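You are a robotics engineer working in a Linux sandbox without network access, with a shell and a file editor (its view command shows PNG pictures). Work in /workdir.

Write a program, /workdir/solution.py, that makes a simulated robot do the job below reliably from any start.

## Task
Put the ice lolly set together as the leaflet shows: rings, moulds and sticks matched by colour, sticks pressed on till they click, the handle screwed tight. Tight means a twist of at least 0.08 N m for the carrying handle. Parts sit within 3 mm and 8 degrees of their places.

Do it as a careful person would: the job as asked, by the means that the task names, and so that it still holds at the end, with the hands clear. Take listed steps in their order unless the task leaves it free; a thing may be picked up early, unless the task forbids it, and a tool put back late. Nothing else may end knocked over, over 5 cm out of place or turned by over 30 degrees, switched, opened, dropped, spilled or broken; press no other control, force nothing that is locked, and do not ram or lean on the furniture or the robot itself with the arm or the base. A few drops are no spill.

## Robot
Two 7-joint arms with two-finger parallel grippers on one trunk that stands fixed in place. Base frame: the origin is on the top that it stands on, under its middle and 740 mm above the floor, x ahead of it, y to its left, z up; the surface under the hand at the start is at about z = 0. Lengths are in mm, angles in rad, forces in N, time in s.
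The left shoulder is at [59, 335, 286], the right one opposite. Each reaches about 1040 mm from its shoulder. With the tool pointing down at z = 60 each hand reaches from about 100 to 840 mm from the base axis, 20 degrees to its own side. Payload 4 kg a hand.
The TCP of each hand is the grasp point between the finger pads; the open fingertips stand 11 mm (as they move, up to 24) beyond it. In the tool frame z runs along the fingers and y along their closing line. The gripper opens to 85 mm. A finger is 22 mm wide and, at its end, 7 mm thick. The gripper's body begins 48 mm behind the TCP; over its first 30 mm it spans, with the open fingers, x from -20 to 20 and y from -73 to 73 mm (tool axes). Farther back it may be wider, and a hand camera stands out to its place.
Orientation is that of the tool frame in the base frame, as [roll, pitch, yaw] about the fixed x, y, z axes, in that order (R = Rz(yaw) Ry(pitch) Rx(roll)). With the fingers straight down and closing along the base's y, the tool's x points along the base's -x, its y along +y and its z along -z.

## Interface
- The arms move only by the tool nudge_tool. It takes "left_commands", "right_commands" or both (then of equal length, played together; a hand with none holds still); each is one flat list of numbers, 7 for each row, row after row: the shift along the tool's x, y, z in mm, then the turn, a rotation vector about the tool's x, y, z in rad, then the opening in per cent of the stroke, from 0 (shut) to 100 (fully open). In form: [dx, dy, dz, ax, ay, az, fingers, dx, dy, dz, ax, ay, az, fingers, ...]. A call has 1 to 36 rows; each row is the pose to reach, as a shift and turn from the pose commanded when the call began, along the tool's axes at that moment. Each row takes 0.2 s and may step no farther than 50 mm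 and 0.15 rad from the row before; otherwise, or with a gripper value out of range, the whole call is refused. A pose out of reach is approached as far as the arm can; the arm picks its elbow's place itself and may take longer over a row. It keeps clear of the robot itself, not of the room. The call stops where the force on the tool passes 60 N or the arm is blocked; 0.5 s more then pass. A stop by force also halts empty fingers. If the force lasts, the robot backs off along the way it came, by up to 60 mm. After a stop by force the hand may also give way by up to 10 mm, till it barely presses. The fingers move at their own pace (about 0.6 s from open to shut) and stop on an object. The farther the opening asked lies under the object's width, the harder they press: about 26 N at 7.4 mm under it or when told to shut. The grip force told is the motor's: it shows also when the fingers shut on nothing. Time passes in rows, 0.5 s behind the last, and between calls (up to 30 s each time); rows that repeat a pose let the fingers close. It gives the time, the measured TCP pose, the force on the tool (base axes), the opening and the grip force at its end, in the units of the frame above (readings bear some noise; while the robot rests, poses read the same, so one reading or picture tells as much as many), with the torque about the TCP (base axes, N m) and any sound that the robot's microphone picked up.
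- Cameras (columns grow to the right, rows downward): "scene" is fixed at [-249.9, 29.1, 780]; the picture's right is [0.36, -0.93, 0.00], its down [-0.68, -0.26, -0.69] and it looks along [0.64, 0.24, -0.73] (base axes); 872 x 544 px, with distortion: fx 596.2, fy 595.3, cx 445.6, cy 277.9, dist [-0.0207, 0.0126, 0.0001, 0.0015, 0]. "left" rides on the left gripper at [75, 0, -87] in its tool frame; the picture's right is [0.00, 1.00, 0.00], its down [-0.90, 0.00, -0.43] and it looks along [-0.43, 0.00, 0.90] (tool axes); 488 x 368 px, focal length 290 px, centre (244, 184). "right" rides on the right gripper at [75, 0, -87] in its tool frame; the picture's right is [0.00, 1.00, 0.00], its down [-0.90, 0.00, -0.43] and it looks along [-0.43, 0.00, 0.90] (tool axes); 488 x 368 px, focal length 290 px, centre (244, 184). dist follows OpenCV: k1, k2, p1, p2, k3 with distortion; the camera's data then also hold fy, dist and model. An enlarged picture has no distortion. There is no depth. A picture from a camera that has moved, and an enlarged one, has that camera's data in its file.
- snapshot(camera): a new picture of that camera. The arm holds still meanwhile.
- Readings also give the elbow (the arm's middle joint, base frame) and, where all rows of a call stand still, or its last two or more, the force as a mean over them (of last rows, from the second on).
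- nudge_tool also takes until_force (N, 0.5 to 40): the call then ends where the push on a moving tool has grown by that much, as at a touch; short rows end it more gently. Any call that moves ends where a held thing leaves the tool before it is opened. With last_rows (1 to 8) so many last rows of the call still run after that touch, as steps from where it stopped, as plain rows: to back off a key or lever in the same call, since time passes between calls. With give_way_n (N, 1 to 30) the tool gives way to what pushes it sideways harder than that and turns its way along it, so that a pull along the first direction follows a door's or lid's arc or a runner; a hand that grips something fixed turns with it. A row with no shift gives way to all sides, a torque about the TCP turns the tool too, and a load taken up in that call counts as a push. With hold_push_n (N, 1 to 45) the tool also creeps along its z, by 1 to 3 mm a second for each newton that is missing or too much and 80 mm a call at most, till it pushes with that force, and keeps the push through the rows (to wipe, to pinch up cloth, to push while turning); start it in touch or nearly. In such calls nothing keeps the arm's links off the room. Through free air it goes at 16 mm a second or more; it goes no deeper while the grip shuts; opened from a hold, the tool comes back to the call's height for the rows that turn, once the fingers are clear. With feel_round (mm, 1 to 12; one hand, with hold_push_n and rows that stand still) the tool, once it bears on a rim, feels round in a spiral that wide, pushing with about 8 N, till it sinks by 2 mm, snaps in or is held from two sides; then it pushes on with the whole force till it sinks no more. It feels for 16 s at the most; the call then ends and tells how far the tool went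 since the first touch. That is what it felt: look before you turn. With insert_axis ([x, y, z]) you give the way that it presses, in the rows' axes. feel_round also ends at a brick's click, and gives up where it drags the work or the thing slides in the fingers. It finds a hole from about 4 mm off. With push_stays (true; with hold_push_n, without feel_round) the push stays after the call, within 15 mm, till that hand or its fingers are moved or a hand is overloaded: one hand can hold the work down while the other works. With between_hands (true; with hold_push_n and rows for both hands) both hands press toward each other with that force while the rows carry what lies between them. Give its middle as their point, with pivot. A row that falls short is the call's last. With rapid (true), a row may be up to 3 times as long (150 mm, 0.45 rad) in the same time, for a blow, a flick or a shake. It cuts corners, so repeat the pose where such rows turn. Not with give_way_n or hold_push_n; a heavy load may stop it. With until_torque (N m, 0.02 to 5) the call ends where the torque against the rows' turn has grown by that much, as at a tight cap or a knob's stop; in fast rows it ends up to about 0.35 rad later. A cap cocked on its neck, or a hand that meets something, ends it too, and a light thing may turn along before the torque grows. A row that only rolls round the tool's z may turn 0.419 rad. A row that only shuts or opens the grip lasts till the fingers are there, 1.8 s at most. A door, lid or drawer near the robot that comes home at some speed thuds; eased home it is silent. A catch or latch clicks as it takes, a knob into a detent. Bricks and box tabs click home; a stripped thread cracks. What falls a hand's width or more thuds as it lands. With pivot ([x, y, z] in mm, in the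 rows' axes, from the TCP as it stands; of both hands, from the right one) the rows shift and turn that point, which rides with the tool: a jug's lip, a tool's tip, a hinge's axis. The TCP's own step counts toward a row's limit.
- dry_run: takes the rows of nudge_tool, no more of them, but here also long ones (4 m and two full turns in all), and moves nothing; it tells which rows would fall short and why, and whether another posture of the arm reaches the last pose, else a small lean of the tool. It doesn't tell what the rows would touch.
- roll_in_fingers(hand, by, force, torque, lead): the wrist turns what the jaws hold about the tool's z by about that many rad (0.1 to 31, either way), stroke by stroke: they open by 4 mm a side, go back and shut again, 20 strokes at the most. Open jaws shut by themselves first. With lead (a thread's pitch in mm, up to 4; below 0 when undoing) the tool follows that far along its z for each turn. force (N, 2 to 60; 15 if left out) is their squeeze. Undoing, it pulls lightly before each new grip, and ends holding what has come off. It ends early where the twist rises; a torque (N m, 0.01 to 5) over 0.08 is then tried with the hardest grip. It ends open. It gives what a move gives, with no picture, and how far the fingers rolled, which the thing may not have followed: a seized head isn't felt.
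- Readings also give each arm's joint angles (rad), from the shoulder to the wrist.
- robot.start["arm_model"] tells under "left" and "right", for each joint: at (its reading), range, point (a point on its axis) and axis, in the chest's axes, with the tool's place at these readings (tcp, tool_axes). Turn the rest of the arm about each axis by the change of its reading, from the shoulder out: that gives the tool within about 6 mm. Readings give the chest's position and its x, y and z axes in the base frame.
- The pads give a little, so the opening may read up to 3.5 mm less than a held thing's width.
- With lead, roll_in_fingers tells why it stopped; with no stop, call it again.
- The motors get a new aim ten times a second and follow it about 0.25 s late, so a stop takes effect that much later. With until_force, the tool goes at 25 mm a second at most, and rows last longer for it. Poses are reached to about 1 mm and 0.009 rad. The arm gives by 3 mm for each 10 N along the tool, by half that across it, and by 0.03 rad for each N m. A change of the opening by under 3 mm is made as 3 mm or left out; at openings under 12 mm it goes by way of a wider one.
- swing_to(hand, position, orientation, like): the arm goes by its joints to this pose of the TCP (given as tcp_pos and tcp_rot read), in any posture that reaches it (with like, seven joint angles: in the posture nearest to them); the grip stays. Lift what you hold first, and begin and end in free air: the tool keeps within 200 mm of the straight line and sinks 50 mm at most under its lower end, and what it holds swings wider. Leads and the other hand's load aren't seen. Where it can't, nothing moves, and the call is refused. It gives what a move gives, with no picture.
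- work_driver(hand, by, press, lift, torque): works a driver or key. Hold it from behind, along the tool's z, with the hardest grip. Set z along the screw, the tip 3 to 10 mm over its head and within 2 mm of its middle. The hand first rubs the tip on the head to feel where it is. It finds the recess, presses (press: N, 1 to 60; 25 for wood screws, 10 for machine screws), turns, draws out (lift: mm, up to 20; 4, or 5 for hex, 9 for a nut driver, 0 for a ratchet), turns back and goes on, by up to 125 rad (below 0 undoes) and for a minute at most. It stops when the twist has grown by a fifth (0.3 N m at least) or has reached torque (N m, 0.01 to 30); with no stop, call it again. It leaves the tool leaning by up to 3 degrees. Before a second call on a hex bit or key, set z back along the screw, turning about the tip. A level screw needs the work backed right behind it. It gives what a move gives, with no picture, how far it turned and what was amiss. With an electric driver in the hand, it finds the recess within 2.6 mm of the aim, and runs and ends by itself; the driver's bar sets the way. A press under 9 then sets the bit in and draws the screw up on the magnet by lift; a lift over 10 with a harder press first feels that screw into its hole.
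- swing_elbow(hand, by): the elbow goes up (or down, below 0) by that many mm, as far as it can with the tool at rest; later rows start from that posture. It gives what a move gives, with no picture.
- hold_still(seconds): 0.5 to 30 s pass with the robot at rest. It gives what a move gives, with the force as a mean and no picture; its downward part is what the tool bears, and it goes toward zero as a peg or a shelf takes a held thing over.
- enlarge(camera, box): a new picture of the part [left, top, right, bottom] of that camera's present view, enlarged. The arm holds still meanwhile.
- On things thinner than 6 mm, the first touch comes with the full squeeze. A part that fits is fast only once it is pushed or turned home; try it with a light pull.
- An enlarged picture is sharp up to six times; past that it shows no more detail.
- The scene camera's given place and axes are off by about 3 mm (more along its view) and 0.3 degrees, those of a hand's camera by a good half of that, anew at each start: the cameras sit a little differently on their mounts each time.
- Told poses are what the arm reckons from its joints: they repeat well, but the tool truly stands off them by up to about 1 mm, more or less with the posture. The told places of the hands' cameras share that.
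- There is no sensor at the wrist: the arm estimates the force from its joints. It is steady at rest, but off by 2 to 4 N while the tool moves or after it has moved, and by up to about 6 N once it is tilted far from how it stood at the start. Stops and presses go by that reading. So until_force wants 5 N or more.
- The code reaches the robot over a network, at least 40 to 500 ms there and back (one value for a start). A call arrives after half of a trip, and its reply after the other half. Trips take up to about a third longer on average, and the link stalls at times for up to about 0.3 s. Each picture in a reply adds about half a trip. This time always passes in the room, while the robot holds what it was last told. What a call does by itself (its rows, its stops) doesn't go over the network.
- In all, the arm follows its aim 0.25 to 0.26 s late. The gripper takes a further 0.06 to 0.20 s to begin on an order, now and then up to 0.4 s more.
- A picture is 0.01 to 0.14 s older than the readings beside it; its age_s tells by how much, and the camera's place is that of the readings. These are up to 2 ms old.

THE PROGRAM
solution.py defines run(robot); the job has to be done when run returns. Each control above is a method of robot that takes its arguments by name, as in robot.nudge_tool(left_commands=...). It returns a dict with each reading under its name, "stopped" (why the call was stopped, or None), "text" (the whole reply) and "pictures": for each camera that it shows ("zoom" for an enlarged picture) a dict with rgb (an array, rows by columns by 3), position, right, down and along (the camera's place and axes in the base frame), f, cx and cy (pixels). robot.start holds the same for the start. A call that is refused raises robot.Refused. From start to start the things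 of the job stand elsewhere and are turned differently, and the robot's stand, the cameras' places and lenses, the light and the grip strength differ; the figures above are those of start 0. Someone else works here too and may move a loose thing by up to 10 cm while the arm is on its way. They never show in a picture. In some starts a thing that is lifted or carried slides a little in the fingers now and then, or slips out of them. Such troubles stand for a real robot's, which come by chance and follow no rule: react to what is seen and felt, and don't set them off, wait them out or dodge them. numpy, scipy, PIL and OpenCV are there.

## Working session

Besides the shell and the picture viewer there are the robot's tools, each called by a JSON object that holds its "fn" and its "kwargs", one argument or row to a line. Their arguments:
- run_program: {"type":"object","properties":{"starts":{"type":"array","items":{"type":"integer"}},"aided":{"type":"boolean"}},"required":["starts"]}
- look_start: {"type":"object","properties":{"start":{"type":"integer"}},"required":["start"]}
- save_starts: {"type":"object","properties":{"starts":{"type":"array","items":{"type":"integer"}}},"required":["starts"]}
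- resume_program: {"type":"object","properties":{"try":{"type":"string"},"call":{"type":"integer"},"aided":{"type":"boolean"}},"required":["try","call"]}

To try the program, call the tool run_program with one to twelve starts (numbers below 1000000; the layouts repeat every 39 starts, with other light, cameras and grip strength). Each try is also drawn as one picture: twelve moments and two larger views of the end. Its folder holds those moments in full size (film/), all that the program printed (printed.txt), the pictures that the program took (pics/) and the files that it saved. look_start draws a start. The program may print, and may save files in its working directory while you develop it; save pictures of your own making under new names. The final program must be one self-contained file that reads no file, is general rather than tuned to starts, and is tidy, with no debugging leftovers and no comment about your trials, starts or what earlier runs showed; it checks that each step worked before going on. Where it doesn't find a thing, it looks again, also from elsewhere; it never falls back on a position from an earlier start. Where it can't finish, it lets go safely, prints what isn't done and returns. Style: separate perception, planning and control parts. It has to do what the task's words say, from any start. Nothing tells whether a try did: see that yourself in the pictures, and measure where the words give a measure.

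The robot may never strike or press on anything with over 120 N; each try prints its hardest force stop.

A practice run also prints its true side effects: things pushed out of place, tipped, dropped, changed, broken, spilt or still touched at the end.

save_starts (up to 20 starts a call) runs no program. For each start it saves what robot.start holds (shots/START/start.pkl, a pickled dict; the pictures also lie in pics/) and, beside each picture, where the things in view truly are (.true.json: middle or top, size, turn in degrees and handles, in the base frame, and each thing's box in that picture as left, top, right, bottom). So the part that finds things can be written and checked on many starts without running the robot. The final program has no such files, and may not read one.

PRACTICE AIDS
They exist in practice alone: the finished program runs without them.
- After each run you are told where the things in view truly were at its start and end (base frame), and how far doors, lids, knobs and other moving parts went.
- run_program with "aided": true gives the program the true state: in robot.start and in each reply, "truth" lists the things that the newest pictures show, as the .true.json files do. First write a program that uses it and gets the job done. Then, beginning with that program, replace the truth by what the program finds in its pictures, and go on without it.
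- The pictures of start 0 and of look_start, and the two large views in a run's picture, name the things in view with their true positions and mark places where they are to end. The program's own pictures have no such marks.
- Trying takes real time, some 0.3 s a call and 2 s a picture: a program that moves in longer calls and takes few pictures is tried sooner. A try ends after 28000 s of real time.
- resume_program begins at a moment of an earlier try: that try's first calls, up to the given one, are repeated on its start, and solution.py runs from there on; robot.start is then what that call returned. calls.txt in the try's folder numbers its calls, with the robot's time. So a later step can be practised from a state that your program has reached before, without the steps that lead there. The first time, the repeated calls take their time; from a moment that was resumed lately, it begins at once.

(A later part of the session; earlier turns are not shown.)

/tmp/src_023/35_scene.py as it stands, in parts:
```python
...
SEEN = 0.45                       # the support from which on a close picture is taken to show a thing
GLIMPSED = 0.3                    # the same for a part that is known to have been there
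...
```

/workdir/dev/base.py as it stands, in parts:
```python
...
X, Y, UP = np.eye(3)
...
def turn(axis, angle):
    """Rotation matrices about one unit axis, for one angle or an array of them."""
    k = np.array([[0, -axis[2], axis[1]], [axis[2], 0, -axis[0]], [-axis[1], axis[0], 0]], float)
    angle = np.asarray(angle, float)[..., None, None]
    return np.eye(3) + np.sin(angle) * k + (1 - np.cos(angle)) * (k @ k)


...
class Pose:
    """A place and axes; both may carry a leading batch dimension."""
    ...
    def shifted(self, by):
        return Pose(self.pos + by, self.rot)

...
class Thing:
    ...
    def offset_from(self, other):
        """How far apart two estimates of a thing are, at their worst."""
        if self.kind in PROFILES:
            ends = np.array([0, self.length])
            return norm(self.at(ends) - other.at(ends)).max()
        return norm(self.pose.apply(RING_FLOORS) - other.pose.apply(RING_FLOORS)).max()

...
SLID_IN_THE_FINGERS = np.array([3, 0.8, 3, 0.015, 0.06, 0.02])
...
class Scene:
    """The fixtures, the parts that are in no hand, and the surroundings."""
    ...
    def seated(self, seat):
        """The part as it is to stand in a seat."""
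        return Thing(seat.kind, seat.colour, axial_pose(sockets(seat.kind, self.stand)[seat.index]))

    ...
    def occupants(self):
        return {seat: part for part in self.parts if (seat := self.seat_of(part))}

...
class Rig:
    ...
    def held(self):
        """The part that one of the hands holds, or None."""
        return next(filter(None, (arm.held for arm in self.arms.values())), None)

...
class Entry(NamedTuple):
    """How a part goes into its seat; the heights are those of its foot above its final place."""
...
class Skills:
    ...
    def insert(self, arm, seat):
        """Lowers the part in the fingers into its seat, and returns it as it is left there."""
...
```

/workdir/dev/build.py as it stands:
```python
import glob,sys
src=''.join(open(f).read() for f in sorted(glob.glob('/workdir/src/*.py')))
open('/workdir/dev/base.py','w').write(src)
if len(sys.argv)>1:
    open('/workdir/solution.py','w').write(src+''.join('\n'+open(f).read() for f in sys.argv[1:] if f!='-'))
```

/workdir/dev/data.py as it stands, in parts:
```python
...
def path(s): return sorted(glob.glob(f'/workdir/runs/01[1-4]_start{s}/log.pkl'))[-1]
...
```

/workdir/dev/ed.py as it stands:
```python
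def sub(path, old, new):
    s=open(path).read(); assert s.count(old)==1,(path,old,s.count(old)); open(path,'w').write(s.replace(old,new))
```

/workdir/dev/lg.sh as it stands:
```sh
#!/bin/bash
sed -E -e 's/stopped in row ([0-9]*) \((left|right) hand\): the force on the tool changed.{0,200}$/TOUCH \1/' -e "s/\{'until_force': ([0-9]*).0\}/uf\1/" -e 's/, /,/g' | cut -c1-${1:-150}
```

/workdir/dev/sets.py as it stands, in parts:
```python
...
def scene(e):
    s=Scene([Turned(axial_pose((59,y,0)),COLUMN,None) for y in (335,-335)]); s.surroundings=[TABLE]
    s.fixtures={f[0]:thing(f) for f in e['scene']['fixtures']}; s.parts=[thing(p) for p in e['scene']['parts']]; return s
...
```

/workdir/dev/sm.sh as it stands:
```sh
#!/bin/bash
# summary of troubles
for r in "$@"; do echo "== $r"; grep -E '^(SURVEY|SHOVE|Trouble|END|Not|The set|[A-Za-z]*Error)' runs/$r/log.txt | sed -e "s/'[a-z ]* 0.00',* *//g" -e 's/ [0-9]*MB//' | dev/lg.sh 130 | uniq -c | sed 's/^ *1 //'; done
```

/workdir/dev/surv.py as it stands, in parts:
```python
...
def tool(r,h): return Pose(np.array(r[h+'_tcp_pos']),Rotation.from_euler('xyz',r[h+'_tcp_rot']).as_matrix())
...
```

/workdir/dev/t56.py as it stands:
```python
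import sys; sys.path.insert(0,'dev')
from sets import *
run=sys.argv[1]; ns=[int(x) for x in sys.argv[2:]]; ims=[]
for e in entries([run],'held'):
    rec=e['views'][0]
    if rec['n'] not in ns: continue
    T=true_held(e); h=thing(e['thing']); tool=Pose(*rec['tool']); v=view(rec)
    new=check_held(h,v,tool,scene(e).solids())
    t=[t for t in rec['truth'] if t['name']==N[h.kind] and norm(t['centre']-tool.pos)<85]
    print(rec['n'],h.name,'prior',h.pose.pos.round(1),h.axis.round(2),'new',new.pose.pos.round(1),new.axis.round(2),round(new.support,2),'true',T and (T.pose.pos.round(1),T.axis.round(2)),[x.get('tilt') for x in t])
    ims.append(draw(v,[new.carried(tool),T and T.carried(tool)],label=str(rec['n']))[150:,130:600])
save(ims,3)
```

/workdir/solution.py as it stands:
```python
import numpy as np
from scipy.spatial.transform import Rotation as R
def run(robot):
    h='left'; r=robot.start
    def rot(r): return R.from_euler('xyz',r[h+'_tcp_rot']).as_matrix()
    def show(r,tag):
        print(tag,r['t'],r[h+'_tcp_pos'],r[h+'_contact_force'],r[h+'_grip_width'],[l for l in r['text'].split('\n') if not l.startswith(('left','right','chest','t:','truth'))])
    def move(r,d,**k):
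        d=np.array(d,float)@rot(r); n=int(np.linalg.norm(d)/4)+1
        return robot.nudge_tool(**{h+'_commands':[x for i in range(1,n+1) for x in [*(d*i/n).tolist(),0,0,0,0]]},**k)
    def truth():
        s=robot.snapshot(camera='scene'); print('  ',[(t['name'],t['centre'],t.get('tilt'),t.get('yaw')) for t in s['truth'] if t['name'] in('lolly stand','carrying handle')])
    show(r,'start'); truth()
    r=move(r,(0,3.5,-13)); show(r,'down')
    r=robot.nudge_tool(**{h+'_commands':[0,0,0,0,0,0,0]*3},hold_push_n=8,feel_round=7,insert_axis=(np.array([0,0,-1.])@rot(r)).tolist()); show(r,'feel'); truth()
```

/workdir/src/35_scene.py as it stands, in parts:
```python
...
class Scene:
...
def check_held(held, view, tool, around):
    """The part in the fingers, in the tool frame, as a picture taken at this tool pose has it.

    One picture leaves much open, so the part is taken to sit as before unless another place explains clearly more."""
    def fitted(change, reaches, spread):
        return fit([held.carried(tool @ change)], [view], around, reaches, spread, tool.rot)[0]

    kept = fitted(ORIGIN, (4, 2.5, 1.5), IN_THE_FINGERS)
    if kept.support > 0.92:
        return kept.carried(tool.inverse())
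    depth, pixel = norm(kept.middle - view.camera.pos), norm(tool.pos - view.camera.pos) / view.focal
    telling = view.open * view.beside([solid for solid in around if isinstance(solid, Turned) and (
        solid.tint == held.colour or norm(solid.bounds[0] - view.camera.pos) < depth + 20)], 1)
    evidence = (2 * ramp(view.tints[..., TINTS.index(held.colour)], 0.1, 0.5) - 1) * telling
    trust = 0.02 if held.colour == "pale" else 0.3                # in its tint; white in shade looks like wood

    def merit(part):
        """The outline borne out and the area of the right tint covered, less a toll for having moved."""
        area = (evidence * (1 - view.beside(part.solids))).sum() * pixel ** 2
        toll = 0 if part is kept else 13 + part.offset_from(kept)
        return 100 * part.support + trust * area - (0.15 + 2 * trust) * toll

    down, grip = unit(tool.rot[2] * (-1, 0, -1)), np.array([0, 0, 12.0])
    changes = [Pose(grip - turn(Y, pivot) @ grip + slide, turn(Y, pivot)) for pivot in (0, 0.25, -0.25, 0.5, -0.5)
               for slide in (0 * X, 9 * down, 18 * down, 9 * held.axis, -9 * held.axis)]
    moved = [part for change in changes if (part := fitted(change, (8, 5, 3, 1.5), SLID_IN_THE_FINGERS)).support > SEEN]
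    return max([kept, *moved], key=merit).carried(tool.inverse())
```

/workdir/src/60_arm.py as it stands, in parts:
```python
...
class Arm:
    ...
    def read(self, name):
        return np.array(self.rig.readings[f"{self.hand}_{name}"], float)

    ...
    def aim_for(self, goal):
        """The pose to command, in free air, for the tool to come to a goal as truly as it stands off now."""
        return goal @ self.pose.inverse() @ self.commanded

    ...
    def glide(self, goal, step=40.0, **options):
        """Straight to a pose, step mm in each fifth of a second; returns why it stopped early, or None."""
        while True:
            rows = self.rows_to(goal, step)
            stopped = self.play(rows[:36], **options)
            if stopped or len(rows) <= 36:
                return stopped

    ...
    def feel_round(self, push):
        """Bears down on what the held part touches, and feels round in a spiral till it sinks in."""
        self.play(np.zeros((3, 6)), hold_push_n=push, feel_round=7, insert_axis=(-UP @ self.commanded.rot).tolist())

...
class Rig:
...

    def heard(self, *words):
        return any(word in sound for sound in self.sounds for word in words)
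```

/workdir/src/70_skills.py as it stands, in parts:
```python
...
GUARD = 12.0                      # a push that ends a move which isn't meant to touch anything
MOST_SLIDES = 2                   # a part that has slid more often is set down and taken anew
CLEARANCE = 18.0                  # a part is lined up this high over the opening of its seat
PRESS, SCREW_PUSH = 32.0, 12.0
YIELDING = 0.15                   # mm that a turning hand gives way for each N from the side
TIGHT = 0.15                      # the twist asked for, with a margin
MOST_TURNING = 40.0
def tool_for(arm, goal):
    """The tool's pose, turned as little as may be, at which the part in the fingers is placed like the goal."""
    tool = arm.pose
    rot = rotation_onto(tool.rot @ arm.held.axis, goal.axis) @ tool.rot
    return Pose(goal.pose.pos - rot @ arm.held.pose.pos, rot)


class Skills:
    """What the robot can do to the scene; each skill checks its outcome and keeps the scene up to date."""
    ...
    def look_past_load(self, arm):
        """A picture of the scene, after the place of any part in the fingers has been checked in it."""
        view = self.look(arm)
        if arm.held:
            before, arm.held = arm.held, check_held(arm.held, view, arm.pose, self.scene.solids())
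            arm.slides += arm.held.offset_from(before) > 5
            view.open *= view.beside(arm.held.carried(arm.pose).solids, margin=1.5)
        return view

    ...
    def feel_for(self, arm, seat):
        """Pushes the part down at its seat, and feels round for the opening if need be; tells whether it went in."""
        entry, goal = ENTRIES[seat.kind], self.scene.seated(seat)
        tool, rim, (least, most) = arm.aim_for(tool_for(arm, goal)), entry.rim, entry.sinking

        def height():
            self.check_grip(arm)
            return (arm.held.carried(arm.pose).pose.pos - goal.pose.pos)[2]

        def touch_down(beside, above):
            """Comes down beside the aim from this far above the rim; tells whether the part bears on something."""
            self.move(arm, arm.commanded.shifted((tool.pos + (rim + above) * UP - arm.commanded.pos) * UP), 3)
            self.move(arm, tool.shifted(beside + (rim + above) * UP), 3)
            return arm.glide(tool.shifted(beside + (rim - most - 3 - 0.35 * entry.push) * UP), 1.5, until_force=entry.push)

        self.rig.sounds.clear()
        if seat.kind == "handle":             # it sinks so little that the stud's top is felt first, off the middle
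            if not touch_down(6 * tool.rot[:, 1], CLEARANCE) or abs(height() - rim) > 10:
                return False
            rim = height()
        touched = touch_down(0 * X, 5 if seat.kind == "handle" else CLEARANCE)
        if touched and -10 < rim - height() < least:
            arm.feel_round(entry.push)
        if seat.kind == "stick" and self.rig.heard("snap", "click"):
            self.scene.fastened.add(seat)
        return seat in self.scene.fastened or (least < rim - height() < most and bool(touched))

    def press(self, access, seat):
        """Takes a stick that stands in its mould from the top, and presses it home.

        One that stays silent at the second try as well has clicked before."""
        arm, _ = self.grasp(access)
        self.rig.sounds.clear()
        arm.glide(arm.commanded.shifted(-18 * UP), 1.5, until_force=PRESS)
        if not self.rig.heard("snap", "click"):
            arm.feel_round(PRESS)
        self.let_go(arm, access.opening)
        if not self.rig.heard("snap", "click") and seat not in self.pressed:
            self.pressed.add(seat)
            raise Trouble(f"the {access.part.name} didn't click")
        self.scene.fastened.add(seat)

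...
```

```bash
cd /workdir && export OMP_NUM_THREADS=1 OPENBLAS_NUM_THREADS=1; python3 - <<'E'
import sys; sys.path.insert(0,'dev')
from ed import sub
p='src/35_scene.py'
sub(p,"else 13 + part.offset_from(kept)","else 26 + part.offset_from(kept)")
sub(p,'''    changes = [Pose(grip - turn(Y, pivot) @ grip + slide, turn(Y, pivot)) for pivot in (0, 0.25, -0.25, 0.5, -0.5)
               for slide in (0 * X, 9 * down, 18 * down, 9 * held.axis, -9 * held.axis)]
    moved = [part for change in changes if (part := fitted(change, (8, 5, 3, 1.5), SLID_IN_THE_FINGERS)).support > SEEN]
    return''','''    for pivots in (np.arange(-2, 3) / 4, np.outer(np.arange(3, 9), (1, -1)).ravel() / 4):
        changes = [Pose(grip - spin @ grip + slide, spin) for spin in turn(Y, pivots)
                   for slide in (0 * X, 9 * down, 18 * down, 9 * spin @ held.axis, -9 * spin @ held.axis)]
        moved = [part for change in changes if (part := fitted(change, (8, 5, 3, 1.5), SLID_IN_THE_FINGERS)).support > SEEN]
        if moved or kept.support > GLIMPSED:
            break
    return''')
E
python3 dev/build.py; python3 dev/t56.py 026_start75 549 554 556 561 582 642; grep -n "^PLAN" runs/026_start75/log.txt | sed -n 11,14p | cut -c1-160; grep -n '#54[5-9]\|#55[0-4]' runs/026_start75/log.txt | cut -c1-150
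```

```text
549 blue stick prior [42.3 -0.1 80.1] [-0.5   0.01 -0.87] new [-63.4   0.1  47.4] [ 0.82  0.   -0.57] 0.61 true (array([-88.3,  -2. ,  44.1]), array([ 0.96,  0.  , -0.29])) [21]
554 blue stick prior [42.3 -0.1 80.1] [-0.5   0.01 -0.87] new [-60.9   0.1  49.6] [ 0.81  0.01 -0.59] 0.52 true (array([-85.3,  -0.7,  46. ]), array([ 0.95,  0.  , -0.31])) [102]
556 blue stick prior [42.3 -0.1 80.1] [-0.5   0.01 -0.87] new [-84.3  -1.   45.2] [ 0.95  0.01 -0.32] 0.62 true (array([-4.4, -0.3, -0.8]), array([-0.74,  0.  ,  0.67])) [102]
561 blue stick prior [42.3 -0.1 80.1] [-0.5   0.01 -0.87] new [-85.   -1.   45.2] [ 0.95  0.01 -0.32] 0.67 true (array([-4.1, -1.1,  0.3]), array([-0.76,  0.  ,  0.65])) [101]
582 blue stick prior [42.3 -0.1 80.1] [-0.5   0.01 -0.87] new [-85.9   1.9  39.3] [ 0.97 -0.01 -0.25] 0.7 true (array([-84. ,   0.3,  38.6]), array([ 0.97,  0.  , -0.24])) [76]
642 blue stick prior [42.2 -0.1 80.1] [-0.5   0.01 -0.86] new [-84.   -0.8  38.9] [ 0.97  0.01 -0.22] 0.72 true (array([-82.2,  -0.1,  37.2]), array([ 0.97,  0.  , -0.23])) [56]
555:PLAN 1118s (3s) blue stick [-23. -78.  20.] tilt82 left slant-75 w15 open35 -> ('stick', 5) cost 1.3+2.3
559:PLAN 1154s (11s) blue stick [-23. -78.  20.] tilt82 left slant-30 w15 open35 -> ('stick', 5) cost 5.3+0.4
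719:PLAN 1563s (3s) blue stick [436. 616.  23.] tilt111 left slant-120 w15 open35 -> [300. 600.  18.] cost 0.8+0.8
740:PLAN 1634s (1s) blue stick [299. 604.  18.] tilt73 left slant-30 w15 open35 -> ('stick', 5) cost 0.9+0.4
567:   #545 1192s nudge l [16.2, -94.2, 28.2] F [1.7, -1.3, 0.0] Mz -0.23 w 35.2 {'until_force': 12.0}
568:   #546 1193s nudge l [16.3, -94.2, 28.3] F [1.8, -1.2, 0.2] Mz -0.23 w 16.5
569:   #547 1196s nudge l [16.0, -109.5, 80.5] F [1.1, -0.2, -2.1] Mz -0.24 w 16.5 {'until_force': 20}
570:   #548 1197s nudge l [16.4, -125.1, 133.3] F [1.4, -0.9, -1.9] Mz -0.24 w 16.8
573:   #550 1202s swing l [292.5, 100.2, 289.1] F [0.8, -1.6, -0.6] Mz -0.27 w 16.8
574:   #551 1205s swing l [266.3, 280.6, 358.4] F [1.8, 1.0, 0.1] Mz -0.07 w 16.5
575:   #552 1208s swing l [308.7, 316.1, 295.1] F [1.3, -0.6, 0.1] Mz 0.01 w 16.5
576:   #553 1211s swing l [421.9, 208.8, 235.7] F [2.7, -1.2, -0.1] Mz 0.09 w 16.5
```

View /workdir/v/a.png

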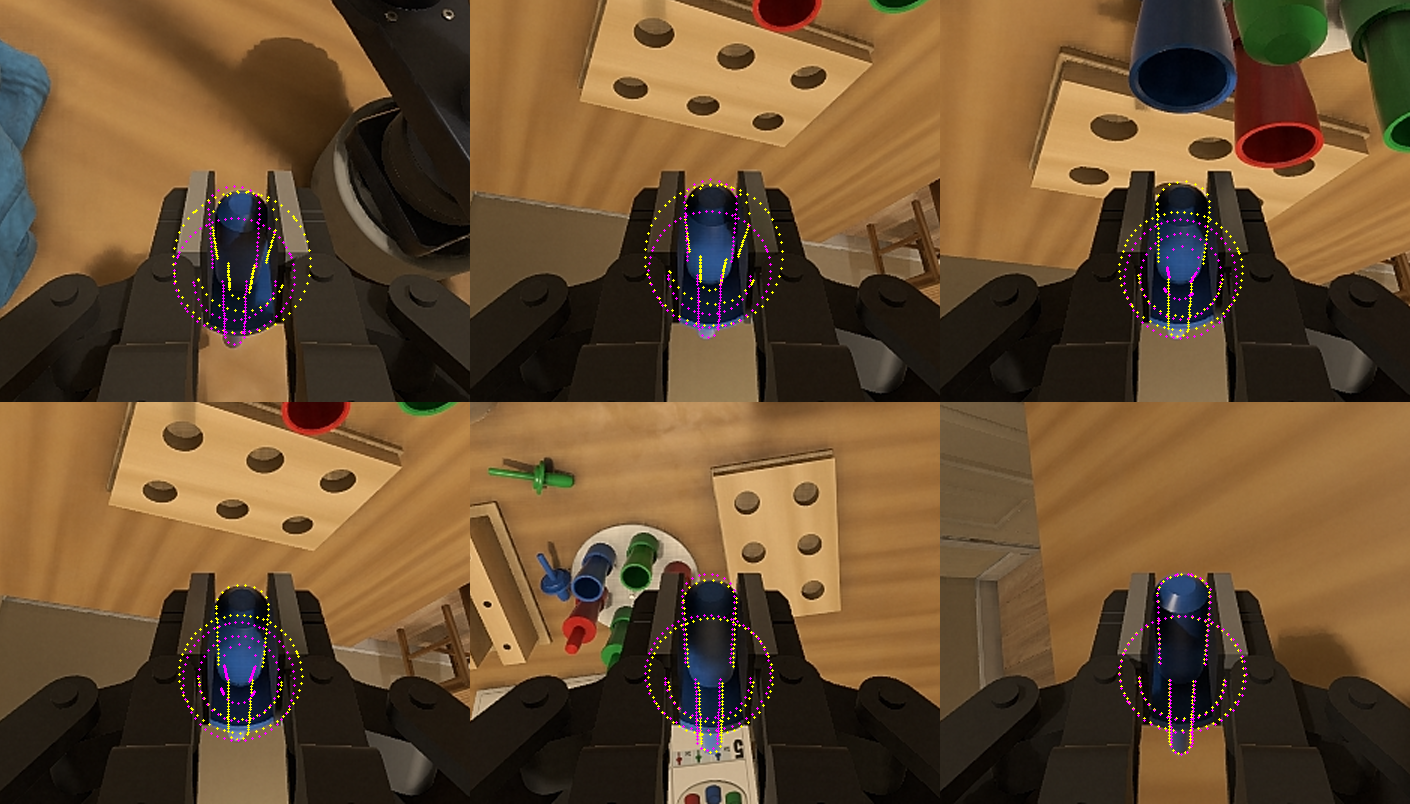

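```bash
cd /workdir && export OMP_NUM_THREADS=1 OPENBLAS_NUM_THREADS=1; python3 - <<'E'
import sys; sys.path.insert(0,'dev')
from ed import sub
p='src/70_skills.py'
sub(p,'''            arm.slides += arm.held.offset_from(before) > 5
''','''            slid = arm.held.offset_from(before)
            arm.slides += (slid > 5) + MOST_SLIDES * (slid > 35)
''')
sub(p,'''a part that has slid more often is set down and taken anew''','''a part that has slid more often, or far, is set down and taken anew''')
E
python3 dev/build.py; python3 dev/build.py dev/debug.py; grep -n -A1 '^PLAN.*handle' runs/026_start48/log.txt | cut -c1-140; grep -n -B4 '^PLAN.*handle' runs/026_start48/log.txt | grep '#' | cut -c1-100 | head -3; tail -3 runs/026_start48/calls.txt | cut -c1-200; grep -c . runs/026_start48/calls.txt
```

```text
442:PLAN 869s (4s) handle [145.  32.  18.] tilt83 left slant-60 w31 open43 -> ('handle', 0) cost 3.5+1.3
443-   #407 876s swing r [275.6, 372.4, 499.6] F [3.5, -1.5, -1.3] Mz 0.59 w 34.7
--
593:PLAN 1133s (0s) handle [321. 552.  14.] tilt87 left slant-45 w31 open51 -> ('handle', 0) cost 1.4+0.9
594-   #551 1168s swing r [203.5, -165.1, 438.0] F [0.9, -1.9, -2.6] Mz -0.15 w 34.7
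--
744:PLAN 1441s (1s) handle [418. 654.  14.] tilt87 left slant-30 w31 open51 -> ('handle', 0) cost 1.2+0.6
745-   #695 1476s swing r [203.0, -164.8, 438.1] F [0.5, -2.9, -2.2] Mz -0.07 w 34.7
438-   #405 869s nudge r [286.5, 300.2, 202.8] F [1.0, -3.3, 0.3] Mz 0.1 w 34.7
842 1707.3 s swing_to
843 1710.0 s swing_to
844 1712.5 s swing_to
844
```

```bash
cd /workdir && grep -n -B3 '^PLAN.*stick' runs/026_start48/log.txt | grep -e '#' -e PLAN | cut -c1-120 | tail -4; cat >> solution.py <<'E'
ENTRIES['stick']=Entry(4,(-8,12),0,5)
E
```

```text
383:PLAN 726s (32s) green stick [224.   1.  31.] tilt111 left slant-75 w8 open28 -> [ 360. -100.   18.] cost 5.0+0.3
405-   #374 809s nudge l [377.6, -112.6, 31.7] F [-0.7, -1.8, 0.5] Mz -0.24 w 27.9
406-   #375 811s nudge l [390.5, -105.3, 140.2] F [-1.5, -4.1, -0.1] Mz -0.12 w 27.9
408:PLAN 811s (1s) green stick [ 355. -106.   18.] tilt72 right slant-30 w15 open35 -> ('stick', 1) cost 0.7+0.6
```

{"fn": "resume_program", "kwargs": {
  "try": "026_start48",
  "call": 376,
  "aided": true
}}

```text
start 48: the program ran to its end; ended at 1622 s after 367 calls; force stops 0; side effects: none; picture: runs/029_start48/film.png
truly, at the start (base frame, mm): lolly stand middle [347.0, 301.0, 22.0], turned -117.0 degrees; lolly mould middle [494.0, 395.0, 47.0], turned -135.0 degrees; lolly mould middle [458.0, 580.0, 17.0], turned 11.0 degrees; lolly mould middle [549.0, 229.0, 17.0], turned 159.0 degrees; lolly mould middle [445.0, 445.0, 47.0], turned -135.0 degrees; lolly mould middle [643.0, 329.0, 22.0], turned -180.0 degrees; lolly mould middle [545.0, 446.0, 47.0], turned -135.0 degrees; lolly stick middle [125.0, 115.0, 31.0], turned -11.0 degrees; lolly stick middle [225.0, 2.0, 31.0], turned -167.0 degrees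; lolly stick middle [251.0, 152.0, 59.0], turned -135.0 degrees; lolly stick middle [462.0, -46.0, 18.0], turned -22.0 degrees; lolly stick middle [202.0, 201.0, 59.0], turned -135.0 degrees; lolly stick middle [202.0, 102.0, 59.0], turned -135.0 degrees; carrying handle middle [145.0, 32.0, 18.0], turned 157.0 degrees; mould board middle [520.0, 421.0, 12.0], turned -135.0 degrees; stick board middle [202.0, 102.0, 30.0], turned -135.0 degrees
truly, at the end (base frame, mm): lolly stand middle [353.0, 310.0, 22.0], turned -130.0 degrees; lolly mould middle [391.0, 356.0, 49.0], turned -100.0 degrees; lolly mould middle [373.0, 253.0, 49.0], turned 75.0 degrees; lolly mould middle [294.0, 320.0, 49.0], turned 163.0 degrees; lolly mould middle [314.0, 263.0, 49.0], turned -39.0 degrees; lolly mould middle [333.0, 367.0, 49.0], turned 22.0 degrees; lolly mould middle [411.0, 299.0, 49.0], turned 176.0 degrees; lolly stick middle [391.0, 356.0, 82.0], turned 8.0 degrees; lolly stick middle [333.0, 367.0, 82.0], turned -117.0 degrees; lolly stick middle [294.0, 320.0, 82.0], turned 145.0 degrees; lolly stick middle [314.0, 263.0, 82.0], turned 98.0 degrees; lolly stick middle [373.0, 253.0, 82.0], turned -118.0 degrees; lolly stick middle [411.0, 299.0, 82.0], turned -125.0 degrees; carrying handle middle [353.0, 310.0, 96.0], turned -127.0 degrees
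```

```bash
cd /workdir && dev/sm.sh 029_start48; grep -E "feel_round|until_force': (5|7|32.0)\}|^PLAN|Trouble|  stand" runs/029_start48/log.txt | sed -e 's/stopped in row/ROW/' -e "s/'insert_axis.*\]}//" -e 's/the force on the tool changed.*//' | cut -c1-260 | tail -42
```

```text
== 029_start48
Trouble: no clear way for the arm
SURVEY 913s (42s) True 13 seated 11 []
Trouble: the blue stick didn't click
Trouble: the red stick didn't click
Trouble: the blue stick didn't click
Trouble: the green stick didn't click
Trouble: the red stick didn't click
The set is put together.
END 1622s cpu 80s
  stand True [347.1 299.5  -2.2] -118.8 sup 0.9 err [ 0.1 -1.5 -2.2]
  stand True [347.  299.4  -2.1] -118.8 sup 0.91 err [-0.  -1.6 -2.1]
   #111 1112s nudge r [288.4, 301.2, 117.6] F [-0.9, -5.6, 21.1] Mz 0.02 w 16.3 {'until_force': 32.0}
   #112 1129s nudge r [286.1, 307.1, 117.3] F [-3.5, -10.6, 7.5] Mz 0.0 w 16.3 {'hold_push_n': 32.0, 'feel_round': 7,  the right tool went since the first touch: [-2.1, 6.0, -0.1]
Trouble: the blue stick didn't click
  stand True [344.6 298.6  -2.2] -121.7 sup 0.89 err [-0.4 -1.4 -2.2]
  stand True [344.5 298.6  -2.1] -121.7 sup 0.9 err [-0.5 -1.4 -2.1]
   #124 1147s nudge r [286.0, 303.0, 116.6] F [-0.2, -4.4, 19.7] Mz 0.0 w 16.3 {'until_force': 32.0}
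   #125 1164s nudge r [286.5, 309.2, 116.8] F [-4.1, -3.4, 6.9] Mz -0.03 w 16.0 {'hold_push_n': 32.0, 'feel_round': 7,  the right tool went since the first touch: [0.8, 6.2, 0.2]
  stand True [341.8 299.7  -2.5] -125.3 sup 0.94 err [-1.2 -1.3 -2.5]
  stand True [342.  300.2  -3. ] -125.3 sup 0.95 err [-1.  -0.8 -3. ]
   #140 1189s nudge l [368.9, 245.6, 116.7] F [0.4, -0.4, 4.0] Mz -0.36 w 16.3 {'until_force': 32.0} ROW 11 (left hand): 
   #141 1206s nudge l [361.7, 248.3, 117.0] F [5.9, -9.2, 9.4] Mz -0.2 w 16.0 {'hold_push_n': 32.0, 'feel_round': 7,  the left tool went since the first touch: [-7.6, 2.0, 0.4]
Trouble: the green stick didn't click
  stand True [340.2 298.9  -3.2] -128.4 sup 0.93 err [-1.8 -2.1 -3.2]
  stand True [340.4 299.2  -3.3] -128.2 sup 0.91 err [-1.6 -1.8 -3.3]
   #153 1224s nudge l [365.4, 243.8, 116.8] F [0.2, -1.6, 3.9] Mz -0.27 w 16.3 {'until_force': 32.0} ROW 12 (left hand): 
   #154 1241s nudge l [372.4, 248.2, 117.0] F [-3.3, -1.3, 6.6] Mz -0.32 w 16.3 {'hold_push_n': 32.0, 'feel_round': 7,  the left tool went since the first touch: [7.3, 4.5, 0.3]
  stand True [345.9 301.6  -3.1] -130.0 sup 0.92 err [-1.1 -2.4 -3.1]
  stand True [346.  302.2  -2.8] -129.8 sup 0.92 err [-1.  -1.8 -2.8]
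   #166 1260s nudge l [387.7, 348.9, 117.0] F [0.7, -0.4, 2.1] Mz -0.26 w 16.3 {'until_force': 32.0} ROW 12 (left hand): 
   #167 1277s nudge l [393.8, 354.3, 117.1] F [-1.1, -0.9, 5.8] Mz -0.18 w 16.0 {'hold_push_n': 32.0, 'feel_round': 7,  the left tool went since the first touch: [6.3, 5.3, 0.4]
Trouble: the red stick didn't click
  stand True [349.  306.8  -2.7] -133.4 sup 0.9 err [-1.  -2.2 -2.7]
  stand True [349.  307.2  -2.7] -133.4 sup 0.91 err [-1.  -1.8 -2.7]
   #179 1295s nudge l [391.1, 351.8, 116.5] F [2.8, -0.5, 2.4] Mz -0.17 w 16.0 {'until_force': 32.0} ROW 12 (left hand): 
   #180 1312s nudge l [394.8, 356.0, 116.8] F [-7.2, 0.7, 10.7] Mz -0.21 w 16.0 {'hold_push_n': 32.0, 'feel_round': 7,  the left tool went since the first touch: [3.6, 4.2, 0.3]
PLAN 1316s (1s) green stick [ 354. -106.   18.] tilt72 right slant-30 w15 open35 -> ('stick', 4) cost 0.7+0.6
  stand True [349.  307.2  -2.7] -133.4 sup 0.91 err [-4.  -1.8 -2.7]
  stand True [353.1 308.6  -1.4] -130.2 sup 0.89 err [ 0.1 -0.4 -1.4]
   #206 1363s nudge r [329.9, 361.5, 124.6] F [0.4, -3.8, 0.0] Mz 0.32 w 16.3 {'until_force': 5} heard: snap ROW 19 (right hand): 
  stand True [352.9 308.2  -1.2] -130.0 sup 0.92 err [-0.1 -0.8 -1.2]
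PLAN 1366s (4s) handle [144.  31.  18.] tilt84 left slant-60 w31 open51 -> ('handle', 0) cost 3.8+1.3
  stand True [352.9 308.2  -1.2] -130.0 sup 0.92 err [-0.1 -0.8 -1.2]
  stand True [352.9 308.2  -1.2] -130.0 sup 0.92 err [-0.1 -0.8 -1.2]
   #233 1417s nudge l [344.9, 290.4, 172.2] F [2.8, -2.1, 3.4] Mz 0.19 w 31.6 {'until_force': 7} ROW 14 (left hand): 
   #236 1421s nudge l [350.5, 289.6, 172.5] F [3.3, -1.2, 3.2] Mz 0.08 w 31.6 {'until_force': 7} ROW 6 (left hand): 
   #237 1430s nudge l [348.9, 293.3, 162.9] F [2.9, 0.6, 2.1] Mz 0.12 w 31.6 {'hold_push_n': 7, 'feel_round': 7,  the left tool went since the first touch: [-1.9, 3.7, -9.5] ROW 3 (left hand): it sank and bears again, or is held from two sides; the commanded p
  stand True [349.8 312.7  -1.2] -130.9 sup 0.91 err [-3.2  2.7 -1.2]
  stand True [351.6 307.6  -1.4] -130.9 sup 0.89 err [-1.4 -2.4 -1.4]
  stand True [351.7 307.7  -1.8] -130.8 sup 0.91 err [-1.3 -2.3 -1.8]
PLAN 1614s (0s) None
```

```bash
cd /workdir && export OMP_NUM_THREADS=1 OPENBLAS_NUM_THREADS=1; python3 - <<'E'
import sys; sys.path.insert(0,'dev')
from ed import sub
p='src/70_skills.py'
sub(p,'''        arm.glide(arm.commanded.shifted(-18 * UP), 1.5, until_force=PRESS)
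        if not self.rig.heard("snap", "click"):
            arm.feel_round(PRESS)
''','''        arm.glide(arm.commanded.shifted(-(6 + GIVE * PRESS) * UP), 1.5, until_force=PRESS)
''')
sub(p,'''(rim - most - 3 - 0.35 * entry.push)''','''(rim - most - GIVE * entry.push)''')
sub(p,'''PRESS, SCREW_PUSH = 32.0, 12.0
''','''PRESS, SCREW_PUSH = 32.0, 12.0
GIVE = 0.75                       # mm that an arm gives at most for each N that it pushes with
''')
sub('src/60_arm.py','''    def heard(self, *words):
        return any(word in sound for sound in self.sounds for word in words)''','''    def heard_a_click(self):
        return any("snap" in sound or "click" in sound for sound in self.sounds)''')
s=open(p).read().replace('self.rig.heard("snap", "click")','self.rig.heard_a_click()'); open(p,'w').write(s)
E
python3 dev/build.py; python3 dev/build.py dev/debug.py; cat >> solution.py <<'E'
_ff=Skills.feel_for
def _ff2(self,arm,seat):
    if seat.kind!='stick': raise SystemError('test over')
    goal=self.scene.seated(seat); tool=arm.aim_for(tool_for(arm,goal))
    arm.glide(tool.shifted(np.array([4.,4.,25])),3); arm.glide(tool.shifted(np.array([4.,4.,-6])),1,until_force=5); return True
Skills.feel_for=_ff2
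_ti=Scene.take_in
def _ti2(s,*a,**k):
    first=not s.parts; r=_ti(s,*a,**k)
    if first: s.fastened|={x for x in s.occupants() if x.kind=='stick'}
    return r
Scene.take_in=_ti2
E
```

```text
(no output)
```

{"fn": "resume_program", "kwargs": {
  "try": "026_start48",
  "call": 376,
  "aided": true
}}

```text
start 48: the program ran to its end; ended at 1045 s after 102 calls; force stops 0; side effects: lo handle is still touched; picture: runs/030_start48/film.png
truly, at the start (base frame, mm): lolly stand middle [347.0, 301.0, 22.0], turned -117.0 degrees; lolly mould middle [494.0, 395.0, 47.0], turned -135.0 degrees; lolly mould middle [458.0, 580.0, 17.0], turned 11.0 degrees; lolly mould middle [549.0, 229.0, 17.0], turned 159.0 degrees; lolly mould middle [445.0, 445.0, 47.0], turned -135.0 degrees; lolly mould middle [643.0, 329.0, 22.0], turned -180.0 degrees; lolly mould middle [545.0, 446.0, 47.0], turned -135.0 degrees; lolly stick middle [125.0, 115.0, 31.0], turned -11.0 degrees; lolly stick middle [225.0, 2.0, 31.0], turned -167.0 degrees; lolly stick middle [251.0, 152.0, 59.0], turned -135.0 degrees; lolly stick middle [462.0, -46.0, 18.0], turned -22.0 degrees; lolly stick middle [202.0, 201.0, 59.0], turned -135.0 degrees; lolly stick middle [202.0, 102.0, 59.0], turned -135.0 degrees; carrying handle middle [145.0, 32.0, 18.0], turned 157.0 degrees; mould board middle [520.0, 421.0, 12.0], turned -135.0 degrees; stick board middle [202.0, 102.0, 30.0], turned -135.0 degrees
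truly, at the end (base frame, mm): lolly stand middle [348.0, 301.0, 22.0], turned -117.0 degrees; lolly mould middle [375.0, 354.0, 49.0], turned -105.0 degrees; lolly mould middle [381.0, 250.0, 49.0], turned 72.0 degrees; lolly mould middle [288.0, 298.0, 49.0], turned 153.0 degrees; lolly mould middle [321.0, 247.0, 49.0], turned -44.0 degrees; lolly mould middle [315.0, 351.0, 49.0], turned 31.0 degrees; lolly mould middle [407.0, 304.0, 49.0], turned -179.0 degrees; lolly stick middle [375.0, 354.0, 82.0], turned 3.0 degrees; lolly stick middle [315.0, 351.0, 82.0], turned -85.0 degrees; lolly stick middle [288.0, 298.0, 82.0], turned 136.0 degrees; lolly stick middle [321.0, 247.0, 82.0], turned 94.0 degrees; lolly stick middle [381.0, 250.0, 82.0], turned -120.0 degrees; lolly stick middle [407.0, 304.0, 82.0], turned -120.0 degrees; carrying handle middle [350.0, 298.0, 126.0], turned -112.0 degrees; stick board middle [201.0, 102.0, 30.0], turned -135.0 degrees; mould board middle [520.0, 421.0, 12.0], turned -135.0 degrees
EXCEPTION
```

```bash
cd /workdir && r=$(ls runs | tail -1); sed -n '/^PLAN.*green stick/,/^PLAN.*handle/p' runs/$r/log.txt | grep -v ' swing ' | sed -e 's/stopped in row/ROW/' -e 's/the force on the tool changed.*//' | cut -c1-150 | tail -28
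```

```text
  held (1.0s) sup 0.87 foot [43.1  0.2 86.5] moved [ 0.5 -0.1  0.3] axis [-0.507  0.009 -0.862] err [-0.3 -1.1  0.6]
 onward (0s) green stick [ 355. -106.   18.] tilt73 right slant30 w15 open35 -> ('stick', 4) cost 0.0+0.4
  held (0.7s) sup 0.91 foot [42.6 -0.4 86. ] moved [-0.5 -0.6 -0.4] axis [-0.51   0.008 -0.86 ] err [-0.5  0.2 -0. ]
  stand True [347.8 298.6   0.2] -117.0 sup 0.82 err [-0.2 -2.4  0.2]
   #64 972s nudge r [316.2, 341.3, 152.8] F [-1.3, -0.6, 0.1] Mz -0.05 w 16.7 {'until_force': 12.0}
  held (0.9s) sup 0.8 foot [42.4 -0.5 86. ] moved [-0.2 -0.1  0. ] axis [-0.511  0.008 -0.86 ] err [-1.1  0.6 -0.3]
  stand True [347.8 298.6   0.2] -117.0 sup 0.82 err [-0.2 -2.4  0.2]
   #66 975s nudge r [319.7, 346.5, 156.0] F [0.9, -1.7, -2.3] Mz 0.03 w 16.7
   #67 980s nudge r [320.1, 346.9, 135.1] F [1.6, -1.5, 0.1] Mz 0.12 w 16.7 {'until_force': 5} ROW 26 (right hand): 
   #68 982s nudge r [319.2, 346.6, 134.7] F [1.3, -1.9, -1.5] Mz 0.07 w 35.4
   #69 984s nudge r [327.1, 290.8, 229.4] F [0.7, 2.0, -0.7] Mz -0.08 w 35.4
  stand True [347.2 300.5  -0.8] -117.0 sup 0.86 err [-0.8 -0.5 -0.8]
  shows ('stick', 4) True 0.49
  part green stick (0.4s) sup 0.0 moved [-0.6  1.9 -1. ] err [-3.4 -2.2 -4.3]
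   #73 993s nudge l [205.3, 493.3, 437.6] F [4.6, 0.6, 0.6] Mz -0.16 w 34.7
  stand True [347.  299.8  -1.6] -117.1 sup 0.8 err [-1.  -1.2 -1.6]
  shows ('stick', 4) True 0.5
  part green stick (0.5s) sup 0.0 moved [-0.1 -0.6 -0.9] err [-3.6 -2.8 -5.2]
   #77 1001s nudge l [314.2, 350.6, 163.1] F [1.3, -1.8, 3.1] Mz -0.23 w 35.4 {'until_force': 12.0}
  stand True [347.2 299.9  -2.7] -117.0 sup 0.79 err [-0.8 -1.1 -2.7]
  shows ('stick', 4) True 0.77
  part green stick (0.8s) sup 0.0 moved [ 0.1  0.4 -1.3] err [-3.5 -2.4 -6.4]
   #80 1004s nudge l [315.2, 350.6, 116.4] F [-0.4, -0.8, 2.0] Mz -0.14 w 35.4 {'until_force': 12.0}
   #81 1006s nudge l [315.3, 350.7, 117.7] F [-0.2, -2.4, 3.2] Mz -0.21 w 16.3
   #82 1008s nudge l [315.8, 350.3, 116.5] F [1.2, -0.2, 3.0] Mz -0.2 w 16.3 {'until_force': 32.0} heard: snap ROW 11 (left hand): 
   #83 1009s nudge l [314.6, 351.2, 115.3] F [2.6, -0.5, 0.9] Mz -0.26 w 35.7
   #84 1011s nudge l [314.5, 351.2, 226.4] F [1.2, -0.9, -1.6] Mz -0.34 w 35.7
PLAN 1011s (4s) handle [144.  31.  18.] tilt84 left slant-60 w31 open51 -> ('handle', 0) cost 3.5+1.3
```

```bash
cd /workdir && python3 dev/build.py dev/debug.py && rm -rf /tmp/src_031 && cp -r src /tmp/src_031 && df -h /workdir | tail -1
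```

```text
/dev/vda        252G  6.2G   76G   8% /
```

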